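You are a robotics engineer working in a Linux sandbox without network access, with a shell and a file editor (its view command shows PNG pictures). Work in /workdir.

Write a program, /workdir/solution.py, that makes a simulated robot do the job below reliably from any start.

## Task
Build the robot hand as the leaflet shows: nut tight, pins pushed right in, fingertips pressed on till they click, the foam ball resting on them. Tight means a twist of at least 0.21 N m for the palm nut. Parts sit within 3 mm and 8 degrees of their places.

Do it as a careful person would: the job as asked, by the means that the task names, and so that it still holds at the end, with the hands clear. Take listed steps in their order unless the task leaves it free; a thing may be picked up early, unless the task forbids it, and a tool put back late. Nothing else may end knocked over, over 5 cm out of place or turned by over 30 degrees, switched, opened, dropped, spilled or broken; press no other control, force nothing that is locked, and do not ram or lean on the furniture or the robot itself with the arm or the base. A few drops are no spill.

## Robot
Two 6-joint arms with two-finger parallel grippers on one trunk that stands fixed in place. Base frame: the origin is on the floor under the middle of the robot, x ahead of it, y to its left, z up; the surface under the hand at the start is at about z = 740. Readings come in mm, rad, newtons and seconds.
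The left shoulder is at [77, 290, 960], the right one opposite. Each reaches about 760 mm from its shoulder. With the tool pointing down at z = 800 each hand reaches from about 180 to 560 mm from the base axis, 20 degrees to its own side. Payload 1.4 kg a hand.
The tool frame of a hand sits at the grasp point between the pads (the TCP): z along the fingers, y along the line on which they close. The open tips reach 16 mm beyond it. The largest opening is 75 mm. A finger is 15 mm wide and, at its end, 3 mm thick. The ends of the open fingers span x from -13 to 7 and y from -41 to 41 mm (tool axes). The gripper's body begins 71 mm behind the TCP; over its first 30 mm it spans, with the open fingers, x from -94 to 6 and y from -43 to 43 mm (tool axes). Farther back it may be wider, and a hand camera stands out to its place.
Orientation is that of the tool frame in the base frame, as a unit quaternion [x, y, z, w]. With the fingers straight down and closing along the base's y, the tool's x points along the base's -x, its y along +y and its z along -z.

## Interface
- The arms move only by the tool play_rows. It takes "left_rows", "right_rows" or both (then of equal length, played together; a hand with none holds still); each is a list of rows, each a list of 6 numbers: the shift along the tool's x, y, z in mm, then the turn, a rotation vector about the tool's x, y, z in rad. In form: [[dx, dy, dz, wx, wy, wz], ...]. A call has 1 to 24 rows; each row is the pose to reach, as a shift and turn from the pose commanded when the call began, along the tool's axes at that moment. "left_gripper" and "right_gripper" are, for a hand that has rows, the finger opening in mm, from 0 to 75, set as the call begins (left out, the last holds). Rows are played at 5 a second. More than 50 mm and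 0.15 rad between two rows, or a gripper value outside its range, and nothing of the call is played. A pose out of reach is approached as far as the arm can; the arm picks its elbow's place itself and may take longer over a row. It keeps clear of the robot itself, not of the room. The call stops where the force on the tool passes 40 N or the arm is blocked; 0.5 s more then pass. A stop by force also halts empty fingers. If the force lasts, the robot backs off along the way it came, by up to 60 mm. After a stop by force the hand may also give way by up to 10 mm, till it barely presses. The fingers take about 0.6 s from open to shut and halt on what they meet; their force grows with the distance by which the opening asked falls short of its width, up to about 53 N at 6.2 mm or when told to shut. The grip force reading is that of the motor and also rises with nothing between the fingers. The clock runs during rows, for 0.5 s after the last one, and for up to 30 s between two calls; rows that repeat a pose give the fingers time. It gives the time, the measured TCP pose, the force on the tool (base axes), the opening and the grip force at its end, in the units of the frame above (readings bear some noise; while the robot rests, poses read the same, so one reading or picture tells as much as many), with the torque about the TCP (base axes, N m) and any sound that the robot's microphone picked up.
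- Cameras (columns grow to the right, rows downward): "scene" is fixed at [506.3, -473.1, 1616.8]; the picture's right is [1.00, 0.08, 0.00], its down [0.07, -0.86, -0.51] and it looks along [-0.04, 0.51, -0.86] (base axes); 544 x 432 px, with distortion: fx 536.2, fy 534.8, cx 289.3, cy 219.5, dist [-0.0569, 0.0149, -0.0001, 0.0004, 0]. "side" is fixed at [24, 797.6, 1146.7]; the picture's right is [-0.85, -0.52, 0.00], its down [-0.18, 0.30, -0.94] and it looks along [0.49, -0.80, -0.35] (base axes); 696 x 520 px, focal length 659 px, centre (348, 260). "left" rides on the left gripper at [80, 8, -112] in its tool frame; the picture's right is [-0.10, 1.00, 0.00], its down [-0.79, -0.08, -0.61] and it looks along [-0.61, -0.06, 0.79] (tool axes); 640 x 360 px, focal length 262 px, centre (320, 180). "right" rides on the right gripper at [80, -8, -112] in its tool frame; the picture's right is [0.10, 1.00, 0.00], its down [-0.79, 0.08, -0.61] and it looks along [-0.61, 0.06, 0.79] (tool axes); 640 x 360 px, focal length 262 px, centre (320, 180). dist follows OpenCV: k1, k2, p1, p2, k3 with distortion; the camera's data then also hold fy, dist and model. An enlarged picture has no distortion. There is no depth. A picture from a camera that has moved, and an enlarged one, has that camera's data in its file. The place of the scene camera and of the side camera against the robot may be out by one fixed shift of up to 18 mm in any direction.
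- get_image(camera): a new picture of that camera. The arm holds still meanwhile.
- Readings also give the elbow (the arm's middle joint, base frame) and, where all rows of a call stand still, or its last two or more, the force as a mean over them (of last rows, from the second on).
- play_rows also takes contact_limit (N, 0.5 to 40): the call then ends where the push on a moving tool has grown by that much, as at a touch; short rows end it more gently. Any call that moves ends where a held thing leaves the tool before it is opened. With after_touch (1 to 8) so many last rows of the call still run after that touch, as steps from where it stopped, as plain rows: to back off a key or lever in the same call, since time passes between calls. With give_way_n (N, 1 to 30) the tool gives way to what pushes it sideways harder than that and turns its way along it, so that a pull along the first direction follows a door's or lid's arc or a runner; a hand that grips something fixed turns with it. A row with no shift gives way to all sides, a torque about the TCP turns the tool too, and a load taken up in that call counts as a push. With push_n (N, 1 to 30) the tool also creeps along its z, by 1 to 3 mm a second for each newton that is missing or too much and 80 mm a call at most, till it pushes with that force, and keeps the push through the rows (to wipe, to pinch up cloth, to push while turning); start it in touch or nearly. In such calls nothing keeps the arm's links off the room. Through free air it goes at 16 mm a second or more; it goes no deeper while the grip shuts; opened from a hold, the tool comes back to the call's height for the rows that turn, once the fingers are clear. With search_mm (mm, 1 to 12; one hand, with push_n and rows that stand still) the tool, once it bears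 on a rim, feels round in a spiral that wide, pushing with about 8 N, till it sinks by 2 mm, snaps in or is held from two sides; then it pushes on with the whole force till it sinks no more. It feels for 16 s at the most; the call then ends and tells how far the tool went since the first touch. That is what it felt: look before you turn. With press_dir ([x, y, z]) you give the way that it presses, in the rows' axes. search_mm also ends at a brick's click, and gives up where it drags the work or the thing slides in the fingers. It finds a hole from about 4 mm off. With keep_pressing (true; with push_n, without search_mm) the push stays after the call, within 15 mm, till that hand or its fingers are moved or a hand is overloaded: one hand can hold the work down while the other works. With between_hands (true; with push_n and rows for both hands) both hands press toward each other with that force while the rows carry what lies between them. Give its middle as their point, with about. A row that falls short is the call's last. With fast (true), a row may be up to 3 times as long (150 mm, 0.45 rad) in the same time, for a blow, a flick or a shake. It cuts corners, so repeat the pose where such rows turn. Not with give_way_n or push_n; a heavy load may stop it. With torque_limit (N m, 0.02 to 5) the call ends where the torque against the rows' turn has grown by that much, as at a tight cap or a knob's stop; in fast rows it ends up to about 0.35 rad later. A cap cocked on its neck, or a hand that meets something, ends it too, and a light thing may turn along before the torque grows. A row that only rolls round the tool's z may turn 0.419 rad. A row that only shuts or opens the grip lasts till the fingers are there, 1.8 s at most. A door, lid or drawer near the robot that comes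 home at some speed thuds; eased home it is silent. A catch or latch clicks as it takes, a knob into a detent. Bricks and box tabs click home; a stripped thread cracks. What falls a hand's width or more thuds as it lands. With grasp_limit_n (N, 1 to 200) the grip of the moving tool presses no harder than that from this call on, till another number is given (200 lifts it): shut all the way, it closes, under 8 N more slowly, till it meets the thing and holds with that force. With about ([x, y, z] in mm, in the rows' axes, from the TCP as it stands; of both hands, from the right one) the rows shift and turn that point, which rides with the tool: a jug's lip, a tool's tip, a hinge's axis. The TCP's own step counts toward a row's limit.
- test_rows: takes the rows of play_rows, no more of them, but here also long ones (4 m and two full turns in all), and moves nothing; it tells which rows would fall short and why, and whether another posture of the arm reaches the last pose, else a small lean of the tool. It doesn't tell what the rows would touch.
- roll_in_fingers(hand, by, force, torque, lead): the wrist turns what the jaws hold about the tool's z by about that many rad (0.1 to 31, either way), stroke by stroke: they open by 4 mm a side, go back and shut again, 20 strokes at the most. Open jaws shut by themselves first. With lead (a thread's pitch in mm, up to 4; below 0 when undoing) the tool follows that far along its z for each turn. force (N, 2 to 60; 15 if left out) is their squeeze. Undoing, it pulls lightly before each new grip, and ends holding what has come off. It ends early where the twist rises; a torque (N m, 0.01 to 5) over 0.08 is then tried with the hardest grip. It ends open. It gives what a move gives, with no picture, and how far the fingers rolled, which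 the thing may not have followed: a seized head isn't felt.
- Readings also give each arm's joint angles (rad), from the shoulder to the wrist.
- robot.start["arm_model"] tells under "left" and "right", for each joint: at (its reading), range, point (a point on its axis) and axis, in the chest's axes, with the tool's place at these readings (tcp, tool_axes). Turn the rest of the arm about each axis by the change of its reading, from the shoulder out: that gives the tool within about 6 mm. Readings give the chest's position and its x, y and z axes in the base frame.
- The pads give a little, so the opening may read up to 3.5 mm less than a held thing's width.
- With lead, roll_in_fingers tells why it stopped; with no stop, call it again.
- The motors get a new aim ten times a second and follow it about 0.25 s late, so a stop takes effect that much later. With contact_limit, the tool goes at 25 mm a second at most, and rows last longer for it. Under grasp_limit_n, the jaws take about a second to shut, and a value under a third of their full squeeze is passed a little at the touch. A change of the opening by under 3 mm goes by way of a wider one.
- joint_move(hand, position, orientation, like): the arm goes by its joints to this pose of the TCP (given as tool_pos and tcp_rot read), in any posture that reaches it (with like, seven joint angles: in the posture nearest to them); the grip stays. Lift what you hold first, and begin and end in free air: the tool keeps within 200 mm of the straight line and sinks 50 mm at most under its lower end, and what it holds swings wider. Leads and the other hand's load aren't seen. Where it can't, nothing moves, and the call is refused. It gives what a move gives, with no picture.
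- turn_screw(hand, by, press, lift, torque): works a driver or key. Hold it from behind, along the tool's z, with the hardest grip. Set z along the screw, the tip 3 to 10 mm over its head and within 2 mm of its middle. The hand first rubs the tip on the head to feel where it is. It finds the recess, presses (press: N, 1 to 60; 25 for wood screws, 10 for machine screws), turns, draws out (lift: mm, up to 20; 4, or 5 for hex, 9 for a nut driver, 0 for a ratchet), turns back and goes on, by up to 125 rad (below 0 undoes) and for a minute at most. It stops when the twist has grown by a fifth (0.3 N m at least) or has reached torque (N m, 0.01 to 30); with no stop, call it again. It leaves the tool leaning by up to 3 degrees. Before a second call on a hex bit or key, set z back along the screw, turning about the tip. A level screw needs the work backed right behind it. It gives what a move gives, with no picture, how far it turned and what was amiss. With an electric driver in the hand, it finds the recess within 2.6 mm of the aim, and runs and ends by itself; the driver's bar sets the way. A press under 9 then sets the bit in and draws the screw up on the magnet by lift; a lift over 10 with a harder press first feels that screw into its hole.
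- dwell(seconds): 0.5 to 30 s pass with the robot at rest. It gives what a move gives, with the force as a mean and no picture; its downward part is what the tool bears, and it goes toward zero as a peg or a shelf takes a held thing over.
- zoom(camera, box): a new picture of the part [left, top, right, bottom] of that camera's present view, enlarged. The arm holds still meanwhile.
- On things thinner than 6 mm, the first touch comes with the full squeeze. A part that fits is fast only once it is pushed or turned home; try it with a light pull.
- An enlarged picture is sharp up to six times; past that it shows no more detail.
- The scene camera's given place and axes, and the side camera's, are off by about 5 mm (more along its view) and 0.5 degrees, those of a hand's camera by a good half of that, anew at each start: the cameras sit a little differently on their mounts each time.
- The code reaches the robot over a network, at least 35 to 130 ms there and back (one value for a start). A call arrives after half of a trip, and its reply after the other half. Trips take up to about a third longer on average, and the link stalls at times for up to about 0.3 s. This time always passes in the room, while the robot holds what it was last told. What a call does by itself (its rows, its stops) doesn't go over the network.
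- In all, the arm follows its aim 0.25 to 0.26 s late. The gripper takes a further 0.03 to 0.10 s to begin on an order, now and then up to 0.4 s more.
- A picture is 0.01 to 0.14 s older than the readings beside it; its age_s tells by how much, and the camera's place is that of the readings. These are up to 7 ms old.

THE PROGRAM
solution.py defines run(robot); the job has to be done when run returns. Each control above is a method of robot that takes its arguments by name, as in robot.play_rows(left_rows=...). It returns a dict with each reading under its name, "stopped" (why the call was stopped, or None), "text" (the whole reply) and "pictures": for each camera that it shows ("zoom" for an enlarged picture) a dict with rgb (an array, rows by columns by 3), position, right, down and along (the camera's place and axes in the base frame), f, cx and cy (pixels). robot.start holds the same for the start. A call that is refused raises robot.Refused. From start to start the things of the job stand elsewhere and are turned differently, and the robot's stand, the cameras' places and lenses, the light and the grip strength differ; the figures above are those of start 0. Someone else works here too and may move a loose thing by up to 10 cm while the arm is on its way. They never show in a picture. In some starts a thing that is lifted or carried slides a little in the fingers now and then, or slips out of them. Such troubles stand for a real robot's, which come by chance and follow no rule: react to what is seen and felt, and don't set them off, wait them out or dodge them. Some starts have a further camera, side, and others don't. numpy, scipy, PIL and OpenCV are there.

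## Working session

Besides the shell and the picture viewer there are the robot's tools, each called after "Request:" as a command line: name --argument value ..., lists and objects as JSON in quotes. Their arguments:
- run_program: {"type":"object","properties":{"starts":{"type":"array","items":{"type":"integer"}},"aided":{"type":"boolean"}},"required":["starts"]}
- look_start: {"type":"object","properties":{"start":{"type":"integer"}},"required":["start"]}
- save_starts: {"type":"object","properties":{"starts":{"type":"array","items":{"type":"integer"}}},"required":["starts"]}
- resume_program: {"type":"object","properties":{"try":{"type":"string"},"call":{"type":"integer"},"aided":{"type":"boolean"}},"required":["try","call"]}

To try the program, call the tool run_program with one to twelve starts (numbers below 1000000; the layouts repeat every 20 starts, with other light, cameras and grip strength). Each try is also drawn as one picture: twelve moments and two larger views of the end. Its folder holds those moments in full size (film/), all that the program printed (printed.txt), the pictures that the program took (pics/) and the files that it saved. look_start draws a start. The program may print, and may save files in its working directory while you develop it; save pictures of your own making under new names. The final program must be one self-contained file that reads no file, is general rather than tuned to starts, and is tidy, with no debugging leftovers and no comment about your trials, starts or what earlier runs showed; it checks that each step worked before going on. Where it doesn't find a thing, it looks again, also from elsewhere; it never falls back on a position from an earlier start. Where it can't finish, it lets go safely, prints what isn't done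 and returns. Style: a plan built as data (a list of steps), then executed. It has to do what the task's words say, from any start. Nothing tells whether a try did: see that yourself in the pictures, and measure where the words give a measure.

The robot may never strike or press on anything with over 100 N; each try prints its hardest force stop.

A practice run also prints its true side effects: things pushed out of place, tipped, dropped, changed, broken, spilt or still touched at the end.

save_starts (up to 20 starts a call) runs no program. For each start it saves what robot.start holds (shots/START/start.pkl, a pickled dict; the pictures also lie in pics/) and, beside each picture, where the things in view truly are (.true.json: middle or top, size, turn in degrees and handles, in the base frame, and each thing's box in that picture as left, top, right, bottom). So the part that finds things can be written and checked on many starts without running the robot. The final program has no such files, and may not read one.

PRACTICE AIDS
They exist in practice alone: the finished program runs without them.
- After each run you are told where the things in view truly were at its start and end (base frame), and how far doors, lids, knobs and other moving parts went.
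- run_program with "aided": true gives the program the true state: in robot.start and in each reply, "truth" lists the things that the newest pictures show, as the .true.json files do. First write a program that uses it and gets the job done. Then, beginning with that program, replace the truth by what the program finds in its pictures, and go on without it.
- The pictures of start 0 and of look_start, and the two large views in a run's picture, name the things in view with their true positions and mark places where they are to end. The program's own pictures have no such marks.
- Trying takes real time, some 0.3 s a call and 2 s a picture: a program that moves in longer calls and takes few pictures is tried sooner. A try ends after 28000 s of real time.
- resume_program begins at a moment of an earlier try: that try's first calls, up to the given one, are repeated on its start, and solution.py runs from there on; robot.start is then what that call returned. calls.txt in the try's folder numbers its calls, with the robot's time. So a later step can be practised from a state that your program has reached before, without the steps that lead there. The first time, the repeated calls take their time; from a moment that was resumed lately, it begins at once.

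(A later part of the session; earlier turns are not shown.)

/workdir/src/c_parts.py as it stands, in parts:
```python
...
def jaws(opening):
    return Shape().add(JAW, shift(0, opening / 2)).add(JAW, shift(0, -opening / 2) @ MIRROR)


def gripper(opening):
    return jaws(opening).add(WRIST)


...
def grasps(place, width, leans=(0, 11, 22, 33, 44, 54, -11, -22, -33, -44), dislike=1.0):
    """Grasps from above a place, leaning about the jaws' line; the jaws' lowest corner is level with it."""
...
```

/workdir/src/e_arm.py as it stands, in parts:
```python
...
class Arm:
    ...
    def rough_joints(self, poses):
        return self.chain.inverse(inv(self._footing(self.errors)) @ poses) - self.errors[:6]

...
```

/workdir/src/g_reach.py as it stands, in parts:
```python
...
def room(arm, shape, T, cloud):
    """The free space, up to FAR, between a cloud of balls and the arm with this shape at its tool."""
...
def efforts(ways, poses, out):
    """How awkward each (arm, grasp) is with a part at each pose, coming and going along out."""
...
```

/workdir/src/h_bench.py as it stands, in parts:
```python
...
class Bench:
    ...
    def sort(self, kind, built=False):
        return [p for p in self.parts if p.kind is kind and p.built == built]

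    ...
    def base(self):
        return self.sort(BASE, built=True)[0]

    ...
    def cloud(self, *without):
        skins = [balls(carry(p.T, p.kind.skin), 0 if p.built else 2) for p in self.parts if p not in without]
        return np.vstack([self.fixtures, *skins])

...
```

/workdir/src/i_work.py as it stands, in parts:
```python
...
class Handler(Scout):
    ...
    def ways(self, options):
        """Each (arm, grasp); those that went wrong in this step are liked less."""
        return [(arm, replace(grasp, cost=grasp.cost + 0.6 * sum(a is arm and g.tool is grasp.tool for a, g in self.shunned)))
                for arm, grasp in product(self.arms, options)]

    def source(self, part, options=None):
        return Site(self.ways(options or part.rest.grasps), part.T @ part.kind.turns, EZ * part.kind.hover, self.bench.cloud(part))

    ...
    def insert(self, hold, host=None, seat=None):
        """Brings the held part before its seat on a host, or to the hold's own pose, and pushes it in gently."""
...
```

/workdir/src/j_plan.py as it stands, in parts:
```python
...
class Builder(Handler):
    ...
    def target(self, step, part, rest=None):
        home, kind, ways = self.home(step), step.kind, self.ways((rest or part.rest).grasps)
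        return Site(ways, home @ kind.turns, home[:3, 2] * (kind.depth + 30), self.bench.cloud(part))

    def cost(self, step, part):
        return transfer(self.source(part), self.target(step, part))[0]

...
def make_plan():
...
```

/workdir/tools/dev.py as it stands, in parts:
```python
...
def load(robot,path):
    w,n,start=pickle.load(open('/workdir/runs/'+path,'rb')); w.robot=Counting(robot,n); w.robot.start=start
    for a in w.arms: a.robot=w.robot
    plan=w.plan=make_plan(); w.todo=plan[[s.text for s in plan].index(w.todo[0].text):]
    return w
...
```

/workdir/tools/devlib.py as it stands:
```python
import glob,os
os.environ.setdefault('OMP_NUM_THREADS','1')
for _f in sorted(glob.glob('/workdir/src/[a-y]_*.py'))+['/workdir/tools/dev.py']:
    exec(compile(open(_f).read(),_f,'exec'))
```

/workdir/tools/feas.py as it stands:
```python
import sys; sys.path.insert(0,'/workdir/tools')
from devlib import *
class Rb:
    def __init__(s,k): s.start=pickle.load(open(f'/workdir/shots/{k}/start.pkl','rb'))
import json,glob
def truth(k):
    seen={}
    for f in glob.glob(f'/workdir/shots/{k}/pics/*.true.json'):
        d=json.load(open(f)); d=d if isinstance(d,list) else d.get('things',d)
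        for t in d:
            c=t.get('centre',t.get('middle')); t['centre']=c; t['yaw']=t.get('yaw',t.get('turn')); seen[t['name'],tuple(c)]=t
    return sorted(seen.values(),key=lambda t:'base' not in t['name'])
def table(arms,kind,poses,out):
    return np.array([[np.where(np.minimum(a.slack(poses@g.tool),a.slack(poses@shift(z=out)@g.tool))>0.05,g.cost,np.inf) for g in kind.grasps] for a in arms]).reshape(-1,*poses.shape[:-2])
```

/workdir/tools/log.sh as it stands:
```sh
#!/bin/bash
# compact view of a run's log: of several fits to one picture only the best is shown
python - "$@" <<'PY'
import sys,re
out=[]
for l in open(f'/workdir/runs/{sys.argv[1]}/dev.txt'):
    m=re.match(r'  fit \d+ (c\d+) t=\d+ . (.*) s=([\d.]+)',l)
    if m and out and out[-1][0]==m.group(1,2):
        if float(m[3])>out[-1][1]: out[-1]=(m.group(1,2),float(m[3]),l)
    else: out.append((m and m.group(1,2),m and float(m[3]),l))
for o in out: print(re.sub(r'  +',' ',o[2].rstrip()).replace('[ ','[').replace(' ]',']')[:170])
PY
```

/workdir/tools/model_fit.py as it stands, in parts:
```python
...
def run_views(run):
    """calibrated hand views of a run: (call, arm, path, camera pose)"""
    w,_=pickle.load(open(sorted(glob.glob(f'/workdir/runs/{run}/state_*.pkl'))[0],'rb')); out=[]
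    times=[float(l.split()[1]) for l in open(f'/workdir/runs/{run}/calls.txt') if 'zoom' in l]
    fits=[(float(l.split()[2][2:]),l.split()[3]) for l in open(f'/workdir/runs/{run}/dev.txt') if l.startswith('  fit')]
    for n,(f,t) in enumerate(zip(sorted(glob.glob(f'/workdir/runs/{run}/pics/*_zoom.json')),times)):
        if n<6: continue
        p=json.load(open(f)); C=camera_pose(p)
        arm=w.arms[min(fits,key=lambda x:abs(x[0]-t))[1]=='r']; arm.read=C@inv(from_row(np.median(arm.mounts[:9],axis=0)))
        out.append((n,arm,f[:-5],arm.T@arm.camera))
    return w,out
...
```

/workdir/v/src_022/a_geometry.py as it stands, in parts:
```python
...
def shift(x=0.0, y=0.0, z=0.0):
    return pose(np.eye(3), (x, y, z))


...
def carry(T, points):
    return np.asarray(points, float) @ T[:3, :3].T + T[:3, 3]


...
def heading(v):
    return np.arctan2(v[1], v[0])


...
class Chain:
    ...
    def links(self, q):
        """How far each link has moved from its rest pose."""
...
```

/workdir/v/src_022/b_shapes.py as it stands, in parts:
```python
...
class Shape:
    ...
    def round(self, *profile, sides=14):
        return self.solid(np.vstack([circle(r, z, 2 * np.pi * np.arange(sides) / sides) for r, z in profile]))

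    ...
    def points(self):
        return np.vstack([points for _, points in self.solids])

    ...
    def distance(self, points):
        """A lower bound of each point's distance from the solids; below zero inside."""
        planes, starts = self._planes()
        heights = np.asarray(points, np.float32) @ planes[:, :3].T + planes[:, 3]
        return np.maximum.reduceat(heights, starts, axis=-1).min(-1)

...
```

Request:
run_program --starts '[41,42,43,45,46,47,29,32,35,37]'

```text
start 41: the program ran to its end; ended at 1228 s after 838 calls; force stops 0; side effects: none; picture: runs/025_start41/film.png
truly, at the start (base frame, mm): wrist base middle [464.0, 92.0, 787.0], turned 76.0 degrees; palm plate middle [667.0, 316.0, 755.0], turned 132.0 degrees; finger motor middle [597.0, -92.0, 764.0], turned -58.0 degrees; robot finger middle [521.0, -202.0, 795.0], turned -32.0 degrees; knuckle pin middle [395.0, -14.0, 748.0], turned -158.0 degrees; finger motor middle [585.0, -6.0, 764.0], turned 117.0 degrees; robot finger middle [489.0, -253.0, 795.0], turned -32.0 degrees; knuckle pin middle [346.0, -34.0, 748.0], turned -135.0 degrees; finger motor middle [797.0, 188.0, 764.0], turned -94.0 degrees; robot finger middle [457.0, -304.0, 795.0], turned -32.0 degrees; knuckle pin middle [359.0, -106.0, 748.0], turned -120.0 degrees; small foam ball middle [370.0, -342.0, 765.0], turned -50.0 degrees; fingertip middle [661.0, -91.0, 750.0], turned 11.0 degrees; fingertip middle [534.0, -58.0, 750.0], turned -104.0 degrees; fingertip middle [422.0, -183.0, 750.0], turned -85.0 degrees; palm nut middle [597.0, 188.0, 747.0], turned 158.0 degrees
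truly, at the end (base frame, mm): wrist base middle [322.0, -17.0, 787.0], turned 76.0 degrees; palm plate middle [312.0, -15.0, 827.0], turned 77.0 degrees; finger motor middle [328.0, -39.0, 794.0], turned 11.0 degrees; robot finger middle [351.0, 14.0, 867.0], turned 47.0 degrees; knuckle pin middle [366.0, 14.0, 833.0], turned 47.0 degrees; finger motor middle [300.0, -12.0, 794.0], turned 112.0 degrees; robot finger middle [334.0, -58.0, 867.0], turned -73.0 degrees; knuckle pin middle [239.0, -142.0, 748.0], turned -151.0 degrees; finger motor middle [338.0, 0.0, 794.0], turned -52.0 degrees; robot finger middle [281.0, -8.0, 867.0], turned 167.0 degrees; knuckle pin middle [273.0, 4.0, 832.0], turned 167.0 degrees; small foam ball middle [370.0, -342.0, 765.0], turned -50.0 degrees; fingertip middle [661.0, -91.0, 750.0], turned 11.0 degrees; fingertip middle [534.0, -58.0, 750.0], turned -104.0 degrees; fingertip middle [422.0, -183.0, 750.0], turned -85.0 degrees; palm nut middle [322.0, -17.0, 827.0], turned -138.0 degrees
stand the wrist base within reach: the motor had to be drawn within reach
stand the wrist base within reach: the pin is not where it was
stand the wrist base within reach: the motor had to be drawn within reach
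put the palm nut on the palm plate: the left arm stopped in row 13 (left hand): the held thing left the tool; the commanded pose is now the measured one
put the third pin on the palm plate: no grasp takes the pin to its place
put the third pin on the palm plate: no grasp takes the pin to its place
put the third pin on the palm plate: no grasp takes the pin to its place
put the third pin on the palm plate: no grasp takes the pin to its place
put the third pin on the palm plate: no grasp takes the pin to its place
put the third pin on the palm plate: no grasp takes the pin to its place
put the third pin on the palm plate: no grasp takes the pin to its place
FAILED at put the third pin on the palm plate

start 42: the program ran to its end; ended at 929 s after 574 calls; force stops 0; side effects: none; picture: runs/025_start42/film.png
truly, at the start (base frame, mm): wrist base middle [423.0, 139.0, 787.0], turned -9.0 degrees; palm plate middle [344.0, 365.0, 755.0], turned 69.0 degrees; finger motor middle [512.0, -29.0, 764.0], turned -57.0 degrees; robot finger middle [589.0, -156.0, 795.0], turned -5.0 degrees; knuckle pin middle [389.0, -74.0, 748.0], turned -91.0 degrees; finger motor middle [637.0, 0.0, 764.0], turned -120.0 degrees; robot finger middle [584.0, -216.0, 795.0], turned -5.0 degrees; knuckle pin middle [401.0, -125.0, 748.0], turned -80.0 degrees; finger motor middle [564.0, 465.0, 764.0], turned 179.0 degrees; robot finger middle [579.0, -276.0, 795.0], turned -5.0 degrees; knuckle pin middle [323.0, -137.0, 748.0], turned -90.0 degrees; small foam ball middle [476.0, -296.0, 766.0], turned -99.0 degrees; fingertip middle [526.0, 88.0, 750.0], turned 65.0 degrees; fingertip middle [361.0, -4.0, 750.0], turned -97.0 degrees; fingertip middle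 [522.0, -179.0, 750.0], turned -120.0 degrees; palm nut middle [548.0, 335.0, 747.0], turned -57.0 degrees
truly, at the end (base frame, mm): wrist base middle [346.0, 52.0, 787.0], turned 10.0 degrees; palm plate middle [345.0, 62.0, 827.0], turned 10.0 degrees; finger motor middle [342.0, 75.0, 794.0], turned -108.0 degrees; robot finger middle [339.0, 93.0, 867.0], turned 100.0 degrees; knuckle pin middle [389.0, -74.0, 748.0], turned -91.0 degrees; finger motor middle [329.0, 37.0, 794.0], turned -100.0 degrees; robot finger middle [386.0, 36.0, 867.0], turned -20.0 degrees; knuckle pin middle [401.0, -125.0, 748.0], turned -80.0 degrees; finger motor middle [368.0, 44.0, 794.0], turned 81.0 degrees; robot finger middle [314.0, 25.0, 867.0], turned -141.0 degrees; knuckle pin middle [323.0, -137.0, 748.0], turned -90.0 degrees; small foam ball middle [476.0, -296.0, 766.0], turned -99.0 degrees; fingertip middle [526.0, 88.0, 750.0], turned 65.0 degrees; fingertip middle [305.0, -74.0, 750.0], turned -92.0 degrees; fingertip middle [522.0, -179.0, 750.0], turned -120.0 degrees; palm nut middle [346.0, 52.0, 827.0], turned 165.0 degrees
put the first pin on the palm plate: no grasp takes the pin to its place
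put the first pin on the palm plate: no grasp takes the pin to its place
put the first pin on the palm plate: no grasp takes the pin to its place
put the first pin on the palm plate: no grasp takes the pin to its place
put the first pin on the palm plate: no grasp takes the pin to its place
put the first pin on the palm plate: no grasp takes the pin to its place
put the first pin on the palm plate: no grasp takes the pin to its place
FAILED at put the first pin on the palm plate

start 43: the program ran to its end; ended at 922 s after 613 calls; force stops 0; side effects: none; picture: runs/025_start43/film.png
truly, at the start (base frame, mm): wrist base middle [521.0, 89.0, 787.0], turned -135.0 degrees; palm plate middle [330.0, 108.0, 755.0], turned -100.0 degrees; finger motor middle [466.0, -68.0, 764.0], turned -5.0 degrees; robot finger middle [606.0, -104.0, 795.0], turned -14.0 degrees; knuckle pin middle [362.0, -85.0, 748.0], turned -93.0 degrees; finger motor middle [576.0, 218.0, 764.0], turned 110.0 degrees; robot finger middle [592.0, -163.0, 795.0], turned -14.0 degrees; knuckle pin middle [285.0, -134.0, 748.0], turned -107.0 degrees; finger motor middle [573.0, 313.0, 764.0], turned -135.0 degrees; robot finger middle [578.0, -221.0, 795.0], turned -14.0 degrees; knuckle pin middle [314.0, -214.0, 748.0], turned -92.0 degrees; small foam ball middle [476.0, -273.0, 765.0], turned -4.0 degrees; fingertip middle [421.0, -68.0, 750.0], turned -68.0 degrees; fingertip middle [407.0, 5.0, 750.0], turned -103.0 degrees; fingertip middle [513.0, -93.0, 750.0], turned -78.0 degrees; palm nut middle [471.0, 352.0, 747.0], turned 123.0 degrees
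truly, at the end (base frame, mm): wrist base middle [336.0, 83.0, 787.0], turned -130.0 degrees; palm plate middle [344.0, 76.0, 827.0], turned -131.0 degrees; finger motor middle [340.0, 105.0, 794.0], turned 100.0 degrees; robot finger middle [344.0, 125.0, 867.0], turned 79.0 degrees; knuckle pin middle [362.0, -85.0, 748.0], turned -93.0 degrees; finger motor middle [315.0, 75.0, 794.0], turned 143.0 degrees; robot finger middle [369.0, 54.0, 867.0], turned -41.0 degrees; knuckle pin middle [285.0, -134.0, 748.0], turned -107.0 degrees; finger motor middle [354.0, 68.0, 794.0], turned 118.0 degrees; robot finger middle [296.0, 68.0, 867.0], turned -161.0 degrees; knuckle pin middle [314.0, -214.0, 748.0], turned -92.0 degrees; small foam ball middle [476.0, -273.0, 765.0], turned -4.0 degrees; fingertip middle [421.0, -68.0, 750.0], turned -68.0 degrees; fingertip middle [407.0, 5.0, 750.0], turned -103.0 degrees; fingertip middle [513.0, -93.0, 750.0], turned -78.0 degrees; palm nut middle [336.0, 83.0, 827.0], turned 29.0 degrees
put the first pin on the palm plate: no grasp takes the pin to its place
put the first pin on the palm plate: no grasp takes the pin to its place
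put the first pin on the palm plate: no grasp takes the pin to its place
put the first pin on the palm plate: no grasp takes the pin to its place
put the first pin on the palm plate: no grasp takes the pin to its place
put the first pin on the palm plate: no grasp takes the pin to its place
put the first pin on the palm plate: no grasp takes the pin to its place
FAILED at put the first pin on the palm plate

start 45: the program ran to its end; ended at 497 s after 358 calls; force stops 0; side effects: none; picture: runs/025_start45/film.png
truly, at the start (base frame, mm): wrist base middle [571.0, -15.0, 787.0], turned -55.0 degrees; palm plate middle [376.0, 198.0, 755.0], turned 140.0 degrees; finger motor middle [648.0, 182.0, 764.0], turned 172.0 degrees; robot finger middle [544.0, -192.0, 795.0], turned 9.0 degrees; knuckle pin middle [368.0, 2.0, 748.0], turned -89.0 degrees; finger motor middle [594.0, 189.0, 764.0], turned -28.0 degrees; robot finger middle [553.0, -252.0, 795.0], turned 9.0 degrees; knuckle pin middle [350.0, -141.0, 748.0], turned -69.0 degrees; finger motor middle [668.0, 287.0, 764.0], turned -87.0 degrees; robot finger middle [562.0, -311.0, 795.0], turned 9.0 degrees; knuckle pin middle [436.0, -241.0, 748.0], turned -115.0 degrees; small foam ball middle [343.0, -316.0, 766.0], turned -123.0 degrees; fingertip middle [449.0, -54.0, 750.0], turned -179.0 degrees; fingertip middle [444.0, -108.0, 750.0], turned -64.0 degrees; fingertip middle [384.0, -208.0, 750.0], turned -90.0 degrees; palm nut middle [453.0, 447.0, 747.0], turned -150.0 degrees
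truly, at the end (base frame, mm): wrist base middle [350.0, 7.0, 787.0], turned -5.0 degrees; palm plate middle [340.0, 2.0, 827.0], turned 115.0 degrees; finger motor middle [368.0, -6.0, 794.0], turned 136.0 degrees; robot finger middle [544.0, -192.0, 795.0], turned 9.0 degrees; knuckle pin middle [414.0, -157.0, 748.0], turned -89.0 degrees; finger motor middle [329.0, -3.0, 794.0], turned 9.0 degrees; robot finger middle [553.0, -252.0, 795.0], turned 9.0 degrees; knuckle pin middle [350.0, -141.0, 748.0], turned -69.0 degrees; finger motor middle [351.0, 30.0, 794.0], turned -150.0 degrees; robot finger middle [562.0, -311.0, 795.0], turned 9.0 degrees; knuckle pin middle [436.0, -241.0, 748.0], turned -115.0 degrees; small foam ball middle [343.0, -316.0, 766.0], turned -123.0 degrees; fingertip middle [449.0, -54.0, 750.0], turned -179.0 degrees; fingertip middle [444.0, -108.0, 750.0], turned -64.0 degrees; fingertip middle [384.0, -208.0, 750.0], turned -90.0 degrees; palm nut middle [350.0, 7.0, 827.0], turned 160.0 degrees
stand the wrist base within reach: the pin is not where it was
put the palm nut on the palm plate: the left arm stopped in row 3 (left hand): the held thing left the tool; the commanded pose is now the measured one
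tighten the palm nut: no hand gets at the nut
tighten the palm nut: no hand gets at the nut
tighten the palm nut: no hand gets at the nut
tighten the palm nut: no hand gets at the nut
tighten the palm nut: no hand gets at the nut
tighten the palm nut: no hand gets at the nut
tighten the palm nut: no hand gets at the nut
FAILED at tighten the palm nut

start 46: the program ran to its end; ended at 1098 s after 715 calls; force stops 0; side effects: none; picture: runs/025_start46/film.png
truly, at the start (base frame, mm): wrist base middle [476.0, 118.0, 787.0], turned 94.0 degrees; palm plate middle [450.0, 338.0, 755.0], turned -15.0 degrees; finger motor middle [615.0, 153.0, 764.0], turned -59.0 degrees; robot finger middle [606.0, 11.0, 795.0], turned 3.0 degrees; knuckle pin middle [369.0, -5.0, 748.0], turned -111.0 degrees; finger motor middle [528.0, 516.0, 764.0], turned 57.0 degrees; robot finger middle [608.0, -49.0, 795.0], turned 3.0 degrees; knuckle pin middle [361.0, -72.0, 748.0], turned -93.0 degrees; finger motor middle [291.0, 191.0, 764.0], turned -85.0 degrees; robot finger middle [611.0, -109.0, 795.0], turned 3.0 degrees; knuckle pin middle [295.0, -68.0, 748.0], turned -86.0 degrees; small foam ball middle [554.0, -219.0, 765.0], turned 58.0 degrees; fingertip middle [570.0, 96.0, 750.0], turned -70.0 degrees; fingertip middle [315.0, 15.0, 750.0], turned -90.0 degrees; fingertip middle [434.0, -41.0, 750.0], turned 160.0 degrees; palm nut middle [328.0, 406.0, 747.0], turned -103.0 degrees
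truly, at the end (base frame, mm): wrist base middle [357.0, 114.0, 787.0], turned 36.0 degrees; palm plate middle [368.0, 115.0, 827.0], turned -83.0 degrees; finger motor middle [343.0, 132.0, 794.0], turned -104.0 degrees; robot finger middle [341.0, 75.0, 867.0], turned -113.0 degrees; knuckle pin middle [369.0, -5.0, 748.0], turned -111.0 degrees; finger motor middle [380.0, 116.0, 794.0], turned -66.0 degrees; robot finger middle [332.0, 148.0, 867.0], turned 127.0 degrees; knuckle pin middle [410.0, 110.0, 832.0], turned 7.0 degrees; finger motor middle [348.0, 92.0, 794.0], turned -106.0 degrees; robot finger middle [400.0, 119.0, 867.0], turned 7.0 degrees; knuckle pin middle [334.0, 162.0, 832.0], turned 127.0 degrees; small foam ball middle [554.0, -219.0, 765.0], turned 58.0 degrees; fingertip middle [570.0, 96.0, 750.0], turned -70.0 degrees; fingertip middle [315.0, 15.0, 750.0], turned -90.0 degrees; fingertip middle [434.0, -41.0, 750.0], turned 160.0 degrees; palm nut middle [357.0, 114.0, 827.0], turned -177.0 degrees
take the arms' bearings there: the right hand does not see the wrist base
put the third pin on the palm plate: no grasp takes the pin to its place
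put the third pin on the palm plate: no grasp takes the pin to its place
put the third pin on the palm plate: no grasp takes the pin to its place
put the third pin on the palm plate: no grasp takes the pin to its place
put the third pin on the palm plate: no grasp takes the pin to its place
put the third pin on the palm plate: no grasp takes the pin to its place
put the third pin on the palm plate: no grasp takes the pin to its place
FAILED at put the third pin on the palm plate

start 47: the program ran to its end; ended at 1182 s after 840 calls; force stops 0; side effects: none; picture: runs/025_start47/film.png
truly, at the start (base frame, mm): wrist base middle [251.0, 153.0, 787.0], turned 84.0 degrees; palm plate middle [325.0, 383.0, 755.0], turned -143.0 degrees; finger motor middle [562.0, 311.0, 764.0], turned -113.0 degrees; robot finger middle [505.0, 103.0, 795.0], turned 1.0 degrees; knuckle pin middle [388.0, 126.0, 748.0], turned -94.0 degrees; finger motor middle [423.0, 243.0, 764.0], turned -172.0 degrees; robot finger middle [505.0, 43.0, 795.0], turned 1.0 degrees; knuckle pin middle [371.0, 28.0, 748.0], turned -66.0 degrees; finger motor middle [467.0, 369.0, 764.0], turned 19.0 degrees; robot finger middle [506.0, -17.0, 795.0], turned 1.0 degrees; knuckle pin middle [254.0, -80.0, 748.0], turned -112.0 degrees; small foam ball middle [440.0, -258.0, 765.0], turned 68.0 degrees; fingertip middle [282.0, 29.0, 750.0], turned -81.0 degrees; fingertip middle [426.0, 61.0, 750.0], turned -114.0 degrees; fingertip middle [461.0, -109.0, 750.0], turned -125.0 degrees; palm nut middle [307.0, 551.0, 747.0], turned -132.0 degrees
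truly, at the end (base frame, mm): wrist base middle [344.0, 206.0, 787.0], turned 174.0 degrees; palm plate middle [342.0, 196.0, 827.0], turned 174.0 degrees; finger motor middle [325.0, 220.0, 794.0], turned -153.0 degrees; robot finger middle [309.0, 231.0, 867.0], turned 144.0 degrees; knuckle pin middle [328.0, 154.0, 832.0], turned -91.0 degrees; finger motor middle [365.0, 216.0, 794.0], turned -149.0 degrees; robot finger middle [382.0, 223.0, 867.0], turned 24.0 degrees; knuckle pin middle [396.0, 218.0, 832.0], turned 23.0 degrees; finger motor middle [341.0, 183.0, 794.0], turned -38.0 degrees; robot finger middle [339.0, 164.0, 867.0], turned -96.0 degrees; knuckle pin middle [307.0, 245.0, 833.0], turned -41.0 degrees; small foam ball middle [344.0, 206.0, 946.0], turned 78.0 degrees; fingertip middle [329.0, 216.0, 915.0], turned -47.0 degrees; fingertip middle [342.0, 189.0, 915.0], turned -147.0 degrees; fingertip middle [360.0, 213.0, 915.0], turned -49.0 degrees; palm nut middle [344.0, 206.0, 827.0], turned 85.0 degrees
put the second pin on the palm plate: the right arm stopped in row 8 (right hand): the held thing left the tool; the commanded pose is now the measured one
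take the hands away: the right arm fell short
take the hands away: the right arm fell short
take the hands away: the right arm fell short
take the hands away: the right arm fell short
take the hands away: the right arm fell short
take the hands away: the right arm fell short
take the hands away: the right arm fell short
FAILED at take the hands away

start 29: the program ran to its end; ended at 1323 s after 927 calls; force stops 0; side effects: none; picture: runs/025_start29/film.png
truly, at the start (base frame, mm): wrist base middle [339.0, 145.0, 787.0], turned 147.0 degrees; palm plate middle [386.0, 508.0, 755.0], turned 149.0 degrees; finger motor middle [486.0, 97.0, 764.0], turned 39.0 degrees; robot finger middle [569.0, 37.0, 795.0], turned -1.0 degrees; knuckle pin middle [373.0, 28.0, 748.0], turned -101.0 degrees; finger motor middle [597.0, 144.0, 764.0], turned -131.0 degrees; robot finger middle [568.0, -23.0, 795.0], turned -1.0 degrees; knuckle pin middle [326.0, -21.0, 748.0], turned -121.0 degrees; finger motor middle [496.0, 297.0, 764.0], turned -61.0 degrees; robot finger middle [567.0, -83.0, 795.0], turned -1.0 degrees; knuckle pin middle [374.0, -108.0, 748.0], turned -101.0 degrees; small foam ball middle [422.0, -287.0, 765.0], turned -38.0 degrees; fingertip middle [508.0, 144.0, 750.0], turned -98.0 degrees; fingertip middle [441.0, -12.0, 750.0], turned -75.0 degrees; fingertip middle [489.0, -45.0, 750.0], turned -164.0 degrees; palm nut middle [521.0, 195.0, 747.0], turned 28.0 degrees
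truly, at the end (base frame, mm): wrist base middle [334.0, 138.0, 787.0], turned 86.0 degrees; palm plate middle [323.0, 138.0, 827.0], turned 87.0 degrees; finger motor middle [311.0, 139.0, 794.0], turned 67.0 degrees; robot finger middle [353.0, 99.0, 867.0], turned -63.0 degrees; knuckle pin middle [281.0, 150.0, 832.0], turned 176.0 degrees; finger motor middle [344.0, 117.0, 794.0], turned -163.0 degrees; robot finger middle [357.0, 173.0, 867.0], turned 57.0 degrees; knuckle pin middle [349.0, 86.0, 832.0], turned -62.0 degrees; finger motor middle [346.0, 157.0, 794.0], turned -13.0 degrees; robot finger middle [291.0, 139.0, 867.0], turned 177.0 degrees; knuckle pin middle [370.0, 176.0, 833.0], turned 55.0 degrees; small foam ball middle [334.0, 137.0, 946.0], turned -2.0 degrees; fingertip middle [316.0, 138.0, 915.0], turned -126.0 degrees; fingertip middle [343.0, 152.0, 915.0], turned 56.0 degrees; fingertip middle [342.0, 122.0, 915.0], turned 178.0 degrees; palm nut middle [334.0, 138.0, 827.0], turned -41.0 degrees
built

start 32: the program ran to its end; ended at 1097 s after 714 calls; force stops 0; side effects: none; picture: runs/025_start32/film.png
truly, at the start (base frame, mm): wrist base middle [493.0, 264.0, 787.0], turned -113.0 degrees; palm plate middle [296.0, 351.0, 755.0], turned 173.0 degrees; finger motor middle [260.0, 206.0, 764.0], turned -29.0 degrees; robot finger middle [524.0, -31.0, 795.0], turned 9.0 degrees; knuckle pin middle [234.0, 57.0, 748.0], turned -127.0 degrees; finger motor middle [476.0, 457.0, 764.0], turned 106.0 degrees; robot finger middle [534.0, -90.0, 795.0], turned 9.0 degrees; knuckle pin middle [417.0, -27.0, 748.0], turned -96.0 degrees; finger motor middle [327.0, 517.0, 764.0], turned -19.0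 degrees; robot finger middle [544.0, -149.0, 795.0], turned 9.0 degrees; knuckle pin middle [254.0, -33.0, 748.0], turned -60.0 degrees; small foam ball middle [492.0, -254.0, 765.0], turned 153.0 degrees; fingertip middle [345.0, 25.0, 750.0], turned 47.0 degrees; fingertip middle [435.0, 66.0, 750.0], turned -4.0 degrees; fingertip middle [409.0, -112.0, 750.0], turned 174.0 degrees; palm nut middle [412.0, 586.0, 747.0], turned -15.0 degrees
truly, at the end (base frame, mm): wrist base middle [322.0, 71.0, 787.0], turned -163.0 degrees; palm plate middle [313.0, 73.0, 827.0], turned 77.0 degrees; finger motor middle [329.0, 48.0, 794.0], turned -33.0 degrees; robot finger middle [335.0, 28.0, 867.0], turned -72.0 degrees; knuckle pin middle [382.0, 199.0, 748.0], turned -91.0 degrees; finger motor middle [300.0, 76.0, 794.0], turned 76.0 degrees; robot finger middle [351.0, 102.0, 867.0], turned 47.0 degrees; knuckle pin middle [366.0, 102.0, 832.0], turned 48.0 degrees; finger motor middle [338.0, 88.0, 794.0], turned -16.0 degrees; robot finger middle [281.0, 79.0, 867.0], turned 167.0 degrees; knuckle pin middle [273.0, 91.0, 832.0], turned 168.0 degrees; small foam ball middle [492.0, -254.0, 765.0], turned 153.0 degrees; fingertip middle [385.0, -52.0, 750.0], turned -29.0 degrees; fingertip middle [435.0, 66.0, 750.0], turned -4.0 degrees; fingertip middle [409.0, -112.0, 750.0], turned 174.0 degrees; palm nut middle [322.0, 71.0, 827.0], turned -165.0 degrees
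stand the wrist base within reach: the pin is not where it was
put the third pin on the palm plate: no grasp takes the pin to its place
put the third pin on the palm plate: no grasp takes the pin to its place
put the third pin on the palm plate: no grasp takes the pin to its place
put the third pin on the palm plate: no grasp takes the pin to its place
put the third pin on the palm plate: no grasp takes the pin to its place
put the third pin on the palm plate: no grasp takes the pin to its place
put the third pin on the palm plate: no grasp takes the pin to its place
FAILED at put the third pin on the palm plate

start 35: the program ran to its end; ended at 1078 s after 745 calls; force stops 0; side effects: none; picture: runs/025_start35/film.png
truly, at the start (base frame, mm): wrist base middle [504.0, 109.0, 787.0], turned 5.0 degrees; palm plate middle [397.0, 320.0, 755.0], turned -180.0 degrees; finger motor middle [586.0, 434.0, 764.0], turned 79.0 degrees; robot finger middle [546.0, -89.0, 795.0], turned -23.0 degrees; knuckle pin middle [283.0, 7.0, 748.0], turned -59.0 degrees; finger motor middle [362.0, 442.0, 764.0], turned -80.0 degrees; robot finger middle [522.0, -145.0, 795.0], turned -23.0 degrees; knuckle pin middle [323.0, -86.0, 748.0], turned -79.0 degrees; finger motor middle [497.0, 209.0, 764.0], turned 67.0 degrees; robot finger middle [499.0, -200.0, 795.0], turned -23.0 degrees; knuckle pin middle [347.0, -22.0, 748.0], turned -100.0 degrees; small foam ball middle [356.0, -333.0, 765.0], turned -24.0 degrees; fingertip middle [534.0, 4.0, 750.0], turned 91.0 degrees; fingertip middle [497.0, 3.0, 750.0], turned -109.0 degrees; fingertip middle [399.0, -29.0, 750.0], turned -53.0 degrees; palm nut middle [463.0, 493.0, 747.0], turned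 -75.0 degrees
truly, at the end (base frame, mm): wrist base middle [342.0, 26.0, 787.0], turned -45.0 degrees; palm plate middle [331.0, 28.0, 827.0], turned 75.0 degrees; finger motor middle [319.0, 32.0, 794.0], turned 53.0 degrees; robot finger middle [371.0, 56.0, 867.0], turned 45.0 degrees; knuckle pin middle [345.0, -28.0, 832.0], turned -75.0 degrees; finger motor middle [358.0, 42.0, 794.0], turned -75.0 degrees; robot finger middle [300.0, 36.0, 867.0], turned 165.0 degrees; knuckle pin middle [292.0, 48.0, 832.0], turned 165.0 degrees; finger motor middle [347.0, 4.0, 794.0], turned 32.0 degrees; robot finger middle [352.0, -15.0, 867.0], turned -75.0 degrees; knuckle pin middle [386.0, 55.0, 832.0], turned 44.0 degrees; small foam ball middle [356.0, -333.0, 765.0], turned -24.0 degrees; fingertip middle [534.0, 4.0, 750.0], turned 91.0 degrees; fingertip middle [497.0, 3.0, 750.0], turned -109.0 degrees; fingertip middle [261.0, -82.0, 750.0], turned -103.0 degrees; palm nut middle [342.0, 26.0, 827.0], turned 165.0 degrees
push the first pin right in: the first pin is not right in
push the third pin right in: the third pin is not right in
push the third pin right in: the third pin is not right in
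push the third pin right in: the third pin is not right in
push the third pin right in: the third pin is not right in
push the third pin right in: the third pin is not right in
push the third pin right in: the third pin is not right in
push the third pin right in: the third pin is not right in
FAILED at push the third pin right in

start 37: the program ran to its end; ended at 1277 s after 923 calls; force stops 0; side effects: none; picture: runs/025_start37/film.png
truly, at the start (base frame, mm): wrist base middle [516.0, -12.0, 787.0], turned 176.0 degrees; palm plate middle [336.0, 208.0, 755.0], turned -105.0 degrees; finger motor middle [549.0, 288.0, 764.0], turned 38.0 degrees; robot finger middle [545.0, -149.0, 795.0], turned -10.0 degrees; knuckle pin middle [350.0, -18.0, 748.0], turned -89.0 degrees; finger motor middle [538.0, 214.0, 764.0], turned -2.0 degrees; robot finger middle [535.0, -209.0, 795.0], turned -10.0 degrees; knuckle pin middle [379.0, -157.0, 748.0], turned -59.0 degrees; finger motor middle [636.0, 194.0, 764.0], turned 14.0 degrees; robot finger middle [525.0, -268.0, 795.0], turned -10.0 degrees; knuckle pin middle [284.0, -122.0, 748.0], turned -104.0 degrees; small foam ball middle [296.0, -384.0, 765.0], turned 116.0 degrees; fingertip middle [419.0, -92.0, 750.0], turned 175.0 degrees; fingertip middle [450.0, -162.0, 750.0], turned -67.0 degrees; fingertip middle [364.0, -240.0, 750.0], turned -97.0 degrees; palm nut middle [620.0, 93.0, 747.0], turned 25.0 degrees
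truly, at the end (base frame, mm): wrist base middle [344.0, 4.0, 787.0], turned -166.0 degrees; palm plate middle [346.0, -6.0, 827.0], turned -166.0 degrees; finger motor middle [321.0, 11.0, 794.0], turned 17.0 degrees; robot finger middle [374.0, 33.0, 867.0], turned 44.0 degrees; knuckle pin middle [296.0, 28.0, 833.0], turned 162.0 degrees; finger motor middle [360.0, 21.0, 794.0], turned 129.0 degrees; robot finger middle [354.0, -37.0, 867.0], turned -76.0 degrees; knuckle pin middle [389.0, 34.0, 832.0], turned 47.0 degrees; finger motor middle [349.0, -18.0, 794.0], turned -32.0 degrees; robot finger middle [303.0, 15.0, 867.0], turned 164.0 degrees; knuckle pin middle [348.0, -49.0, 832.0], turned -81.0 degrees; small foam ball middle [344.0, 4.0, 946.0], turned -166.0 degrees; fingertip middle [348.0, -13.0, 915.0], turned -121.0 degrees; fingertip middle [357.0, 16.0, 915.0], turned -59.0 degrees; fingertip middle [327.0, 9.0, 915.0], turned -69.0 degrees; palm nut middle [344.0, 4.0, 827.0], turned -26.0 degrees
take the arms' bearings: the left hand does not see the wrist base
built
```

```bash
cd /workdir; cat > tools/last.py <<'EOF'
import sys; sys.path.insert(0,'/workdir/tools')
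import devlib
from feas import *
np.set_printoptions(precision=2)
def last(run,n=None):
    ns=sorted(int(f.split('_')[-1][:-4]) for f in glob.glob(f'/workdir/runs/{run}/state_*.pkl'))
    w,n,start=pickle.load(open(f'/workdir/runs/{run}/state_{n if n and n>0 else ns[n or -1]}.pkl','rb'))
    plan=w.plan=make_plan(); w.todo=plan[[s.text for s in plan].index(w.todo[0].text):] if w.todo else []
    return w
EOF
cat > /tmp/p.py <<'EOF'
import sys; sys.path.insert(0,'/workdir/tools')
from last import *
def parts(arm,shape,T,w,part):
    pts=shape.points(); links=arm.chain.links(arm.rough_joints(T))
    read = carry(links[-1] @ arm.chain.tool, pts) - arm.chain.points[0] - BOARD
    m=np.maximum(read[:, 0], read[:, 2]); f=w.bench.fixtures; c=w.bench.cloud(part)[len(f):]
    return f'before {m.min()-15:.0f} at {pts[m.argmin()].round()} fix {(shape.distance(carry(inv(T),f[:,:3]))-f[:,3]).min():.0f} parts {(shape.distance(carry(inv(T),c[:,:3]))-c[:,3]).min():.0f} room {room(arm,shape,T,w.bench.cloud(part)):.0f}'
for k in (41,42,43,46,32):
    w=last(f'025_start{k}'); st=w.todo[0]; p=w.bench.sort(st.kind)[0]
    t=w.target(st,p); print(k,st.text,w.bench.base.centre, heading(t.out)/DEG)
    for way in np.argsort(t.efforts.min(1))[:14]:
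        arm,g=t.ways[way]; T=t.poses[t.efforts[way].argmin()]@g.tool
        if way%10 in (0,6) and t.efforts[way].min()<9: print('  ',way,t.efforts[way].min().round(2),round(t.cost(way),2),parts(arm,gripper(27),T,w,p),'|',parts(arm,gripper(27),shift(*t.out)@T,w,p)[:11])
w=last('025_start45'); nut=w.named['palm nut']; s=w.source(nut,NUT.grasps[:1]); print(s.efforts,nut.T)
EOF
python /tmp/p.py; grep -h 'out of reach' runs/0*/replies.txt | sed 's/[0-9.]* mm and [0-9.]* rad//; s/row [0-9]*//g' | cut -c1-200 | sort | uniq -c | sort -rn | head; grep -l "robot's body" runs/0*/replies.txt
```

```text
41 put the third pin on the palm plate [326.9  -10.49 785.92] -162.98608708508712
   20 0.0 inf before 51 at [ 108.   22. -125.] fix 70 parts -9 room -9 | before 29 a
   0 0.04 inf before 48 at [ 108.   22. -125.] fix 70 parts -9 room -9 | before 26 a
   26 0.04 inf before 78 at [ 108.   22. -125.] fix 89 parts -9 room -9 | before 45 a
   6 0.08 inf before 74 at [ 108.   22. -125.] fix 89 parts -9 room -9 | before 43 a
   10 0.1 0.61 before 57 at [ -94.  -44. -101.] fix 55 parts 4 room 4 | before 3 at
   16 0.14 inf before 39 at [ -94.  -44. -101.] fix 49 parts 3 room 3 | before -10 
42 put the first pin on the palm plate [349.35  51.61 786.63] 129.81493172397077
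   0 0.0 inf before 56 at [ 108.  -22. -125.] fix 56 parts -9 room -9 | before 30 a
   6 0.04 inf before 74 at [ 108.  -22. -125.] fix 73 parts -9 room -9 | before 45 a
   30 0.04 inf before 37 at [ -94.   44. -101.] fix 38 parts 4 room 4 | before 0 at
   36 0.08 inf before 24 at [ -94.   44. -101.] fix 32 parts 3 room 3 | before -9 a
   26 0.16 inf before 71 at [ 108.  -22. -125.] fix 73 parts -9 room -9 | before 47 a
   20 0.24 inf before 52 at [ 108.  -22. -125.] fix 56 parts -9 room -9 | before 32 a
43 put the first pin on the palm plate [329.9   76.85 786.18] 109.80882459632079
   0 0.01 inf before 83 at [ 108.  -22. -125.] fix 65 parts -8 room -8 | before 64 a
   6 0.04 inf before 94 at [ 108.  -22. -125.] fix 65 parts -9 room -9 | before 76 a
   30 0.17 inf before -30 at [ -94.   44. -101.] fix -28 parts 4 room -30 | before -50 
   36 0.25 inf before -22 at [ -94.   44. -101.] fix -34 parts 3 room -34 | before -41 
46 put the third pin on the palm plate [372.7  112.84 785.62] 156.29658811562555
   0 0.0 inf before 51 at [ 108.  -22. -125.] fix 75 parts -9 room -9 | before 28 a
   6 0.04 inf before 77 at [ 108.  -22. -125.] fix 90 parts -9 room -9 | before 44 a
   20 0.05 inf before 46 at [ 108.  -22. -125.] fix 75 parts -9 room -9 | before 21 a
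   30 0.08 inf before 50 at [ -94.   44. -101.] fix 62 parts 4 room 4 | before -1 a
   26 0.09 inf before 71 at [ 108.  -22. -125.] fix 90 parts -9 room -9 | before 37 a
   36 0.12 inf before 33 at [ -94.   44. -101.] fix 51 parts 3 room 3 | before -14 
32 put the third pin on the palm plate [330.66  69.47 785.2 ] -162.75862971965793
   20 0.01 inf before 46 at [ 108.   22. -125.] fix 74 parts -8 room -8 | before 23 a
   0 0.03 inf before 47 at [ 108.   22. -125.] fix 74 parts -8 room -8 | before 26 a
   26 0.05 inf before 72 at [ 108.   22. -125.] fix 89 parts -9 room -9 | before 39 a
   6 0.07 inf before 70 at [ 108.   22. -125.] fix 89 parts -9 room -9 | before 42 a
   16 0.14 inf before 32 at [ -94.  -44. -101.] fix 51 parts 3 room 3 | before -19 
   10 0.17 inf before 51 at [-94. -44. -71.] fix 59 parts 4 room 4 | before -5 a
[[0.   0.   0.01 0.01 0.03 0.04 0.06 0.08 0.25  inf  inf  inf  inf  inf  inf  inf  inf 0.09 0.07 0.05 0.03 0.02 0.01 0.  ]
 [0.07 0.05 0.03 0.02 0.03 0.05 0.06 0.06 0.05 0.03 0.03 0.04 0.06 0.08 0.23  inf  inf  inf  inf  inf  inf  inf  inf 0.1 ]] [[  0.65   0.76  -0.02 347.76]
 [ -0.75   0.66   0.04   5.19]
 [  0.05  -0.01   1.   816.73]
 [  0.     0.     0.     1.  ]]
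      8 right hand out of reach, approached as far as the arm can:  (: the arm would meet the other arm; short by )
      2 left hand out of reach, approached as far as the arm can:  (: the arm would meet the robot's body; short by )
      1 left hand out of reach, approached as far as the arm can:  (: joint 4 at its end (1 is at the shoulder); short by )
runs/022_start33/replies.txt
runs/022_start35/replies.txt
```

```bash
cd /workdir && cat > /tmp/p.py <<'EOF'
import sys; sys.path.insert(0,'/workdir/tools')
from last import *
w=last('025_start45'); nut=w.named['palm nut']; s=w.source(nut,NUT.grasps[:1]); print(inv(w.bench.base.T)@nut.T,w.bench.base.T[:3,3])
arm=w.arms[0]
for k in range(0,8):
    T=s.poses[k]@NUT.grasps[0].tool
    print(k,[[(p.kind.name[:6],round(float(gripper(28+pl).add(jaws(28)).distance(carry(inv(T)@p.T,p.kind.skin)).min()),1)) for p in w.bench.built if p is not nut] for pl in (9,)])
w=last('025_start47'); print([(a.T[:3,3],a.q) for a in w.arms],[a.side for a in w.out])
EOF
python /tmp/p.py; tools/log.sh 025_start45 | grep -B8 'after put the palm nut' | cut -c1-130; grep -m2 -A3 -B22 'meet the other' runs/025_start47/replies.txt | grep -i 'pos\|joint\|elbow\|meet' | cut -c1-200; tools/log.sh 025_start35 | sed -n '/after put the third pin/,$p' | cut -c1-130 | head -12; for k in 29 32 35 37 41 46 47; do grep 'inspect pin' runs/025_start$k/dev.txt | awk '{printf "%s ",$3}'; echo; done
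```

```text
[[ 0.97  0.25 -0.04  0.36]
 [-0.25  0.97  0.02  0.3 ]
 [ 0.04 -0.01  1.   77.22]
 [ 0.    0.    0.    1.  ]] [347.38   4.73 739.51]
0 [[('wrist ', 9.3), ('palm p', 0.8), ('motor', 1.3), ('motor', 9.8), ('motor', 7.8)]]
1 [[('wrist ', 9.3), ('palm p', 0.6), ('motor', 5.9), ('motor', 10.2), ('motor', 4.3)]]
2 [[('wrist ', 9.2), ('palm p', 0.5), ('motor', 8.9), ('motor', 10.1), ('motor', 0.6)]]
3 [[('wrist ', 9.2), ('palm p', 0.3), ('motor', 9.0), ('motor', 10.1), ('motor', 0.5)]]
4 [[('wrist ', 9.2), ('palm p', 0.2), ('motor', 9.0), ('motor', 7.3), ('motor', 0.1)]]
5 [[('wrist ', 9.3), ('palm p', 0.2), ('motor', 8.8), ('motor', 4.0), ('motor', 3.3)]]
6 [[('wrist ', 9.4), ('palm p', 0.2), ('motor', 8.7), ('motor', 2.8), ('motor', 7.0)]]
7 [[('wrist ', 9.6), ('palm p', 0.2), ('motor', 8.7), ('motor', 3.2), ('motor', 7.8)]]
[(array([  98.89,  533.16, 1028.85]), array([-1.48, -0.4 ,  1.93,  1.11,  1.55, -0.04])), (array([254.38, 157.53, 965.68]), array([ 1.41,  0.59,  1.26,  0.86,  2.16, -0.42]))] ['right']
 fit 181 c344 t=475 l palm nut* s=0.72 n=132 d=[0. -0. -0.1] r=[0. -0.1 0.] z=105.8 tilt=[-0.2 0.1]
 fit 183 c345 t=475 l palm plate+4 s=0.71 n=550 d=[0.6 0. -0.3] r=[-0. 0.1 0.1] z=71.9 tilt=[-0.2 0.2]
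 press c349 aim 4 True at -0.8 side=[1.1 0.6 0.] push 2.0 F=[-1.0, 0.9, -0.9]
 fit 184 c351 t=482 l palm nut* s=0.63 n=121 d=[0.1 -0. -0.] r=[-0.1 -0.2 0.] z=77.0 tilt=[-0.3 0.3]
 insert l lean 0 open 48 cost 0.31 load=[0. -0. -4.] F=[1.7, -2.1, 2.2]
 fit 186 c357 t=490 l wrist base+4 s=0.69 n=1319 d=[1.4 -0.6 -0.5] r=[-0.3 -0.1 0.4] z=-0.5 tilt=[-0.1 0.3]
 fit 187 c357 t=490 l palm nut s=0.68 n=123 d=[0.2 0. -2.7] r=[-2.1 -1.2 0.] z=76.7 tilt=[-1.4 2.5]
 inspect palm nut -2.69
=== saved after put the palm nut on the palm plate t=490 cpu=56 357
right_elbow: [85.7, -134.0, 1179.0]
right joints allow a turn about the tool's z of: [2.443, -1.571]
chest position: [-0.1, 0.0, 960.0]
left_tool_pos: [82.3, 534.1, 1038.9]
left_joint angles: [-1.485, -0.396, 0.0, 1.934, 1.115, 1.546, -0.037]
left_elbow: [52.9, 219.1, 1204.0]
right_tool_pos: [238.8, 145.5, 1004.2]
right_joint angles: [1.414, 0.595, 0.0, 1.112, 1.0, 2.154, -0.422]
right_elbow: [85.7, -134.0, 1179.0]
right hand out of reach, approached as far as the arm can: row 2 (row 2: the arm would meet the other arm; short by 8.0 mm and 0.0 rad)
right joints allow a turn about the tool's z of: [2.443, 0.0]
chest position: [-0.1, 0.0, 960.0]
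left_tool_pos: [82.3, 534.1, 1038.9]
left_joint angles: [-1.485, -0.396, 0.0, 1.934, 1.115, 1.546, -0.037]
left_elbow: [52.9, 219.1, 1204.0]
right_tool_pos: [238.8, 145.5, 1004.4]
right_joint angles: [1.414, 0.593, 0.0, 1.112, 1.0, 2.154, -0.422]
right_elbow: [85.7, -134.0, 1179.0]
right hand out of reach, approached as far as the arm can: row 1 (row 1: the arm would meet the other arm; short by 14.0 mm and 0.0 rad)
right joints allow a turn about the tool's z of: [2.443, 0.0]
chest position: [-0.1, 0.0, 960.0]
=== saved after put the third pin on the palm plate t=1048 cpu=84 723
 fit 417 c726 t=1051 l wrist base+7 s=0.68 n=827 d=[-0.1 -0.2 -0.6] r=[-0.2 -0.2 -0.] z=-0.6 tilt=[-0.2 0.2]
 fit 418 c726 t=1051 l pin s=0.78 n=118 d=[-1.2 -0.3 0.1] r=[1.1 -3.7 -0.2] z=92.1 tilt=[-55.3 -14.3]
 inspect pin 1.24
!!! setback the third pin is not right in clamp < work
 fit 433 c729 t=1055 l wrist base+7 s=0.68 n=827 d=[0.2 -0.1 -0.6] r=[-0.3 -0.2 0.] z=-0.6 tilt=[-0.2 0.3]
 fit 434 c729 t=1055 l pin s=0.78 n=118 d=[-1.3 -0.3 0.1] r=[1.1 -3.8 -0.1] z=92.1 tilt=[-55.3 -14.4]
 inspect pin 1.29
!!! setback the third pin is not right in clamp < work
 fit 449 c732 t=1058 l wrist base+7 s=0.68 n=827 d=[0. -0.2 -0.5] r=[-0.3 -0.2 -0.] z=-0.5 tilt=[-0.2 0.3]
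 fit 450 c732 t=1058 l pin s=0.77 n=118 d=[-1.3 -0.3 0.1] r=[1.1 -3.8 -0.1] z=92.2 tilt=[-55.3 -14.4]
 inspect pin 1.29
0.12 0.08 0.14 0.08 -1.39 -1.10 
0.31 0.35 -0.05 -0.10 
1.11 1.00 0.88 -0.17 -0.18 1.35 1.24 1.29 1.29 1.28 1.25 1.31 1.27 
-0.03 0.05 -0.79 -0.53 0.13 0.19 
0.43 0.50 -0.78 -0.74 
-0.03 0.17 0.11 0.30 
0.49 0.45 0.66 0.70 -0.13 -0.31 
```

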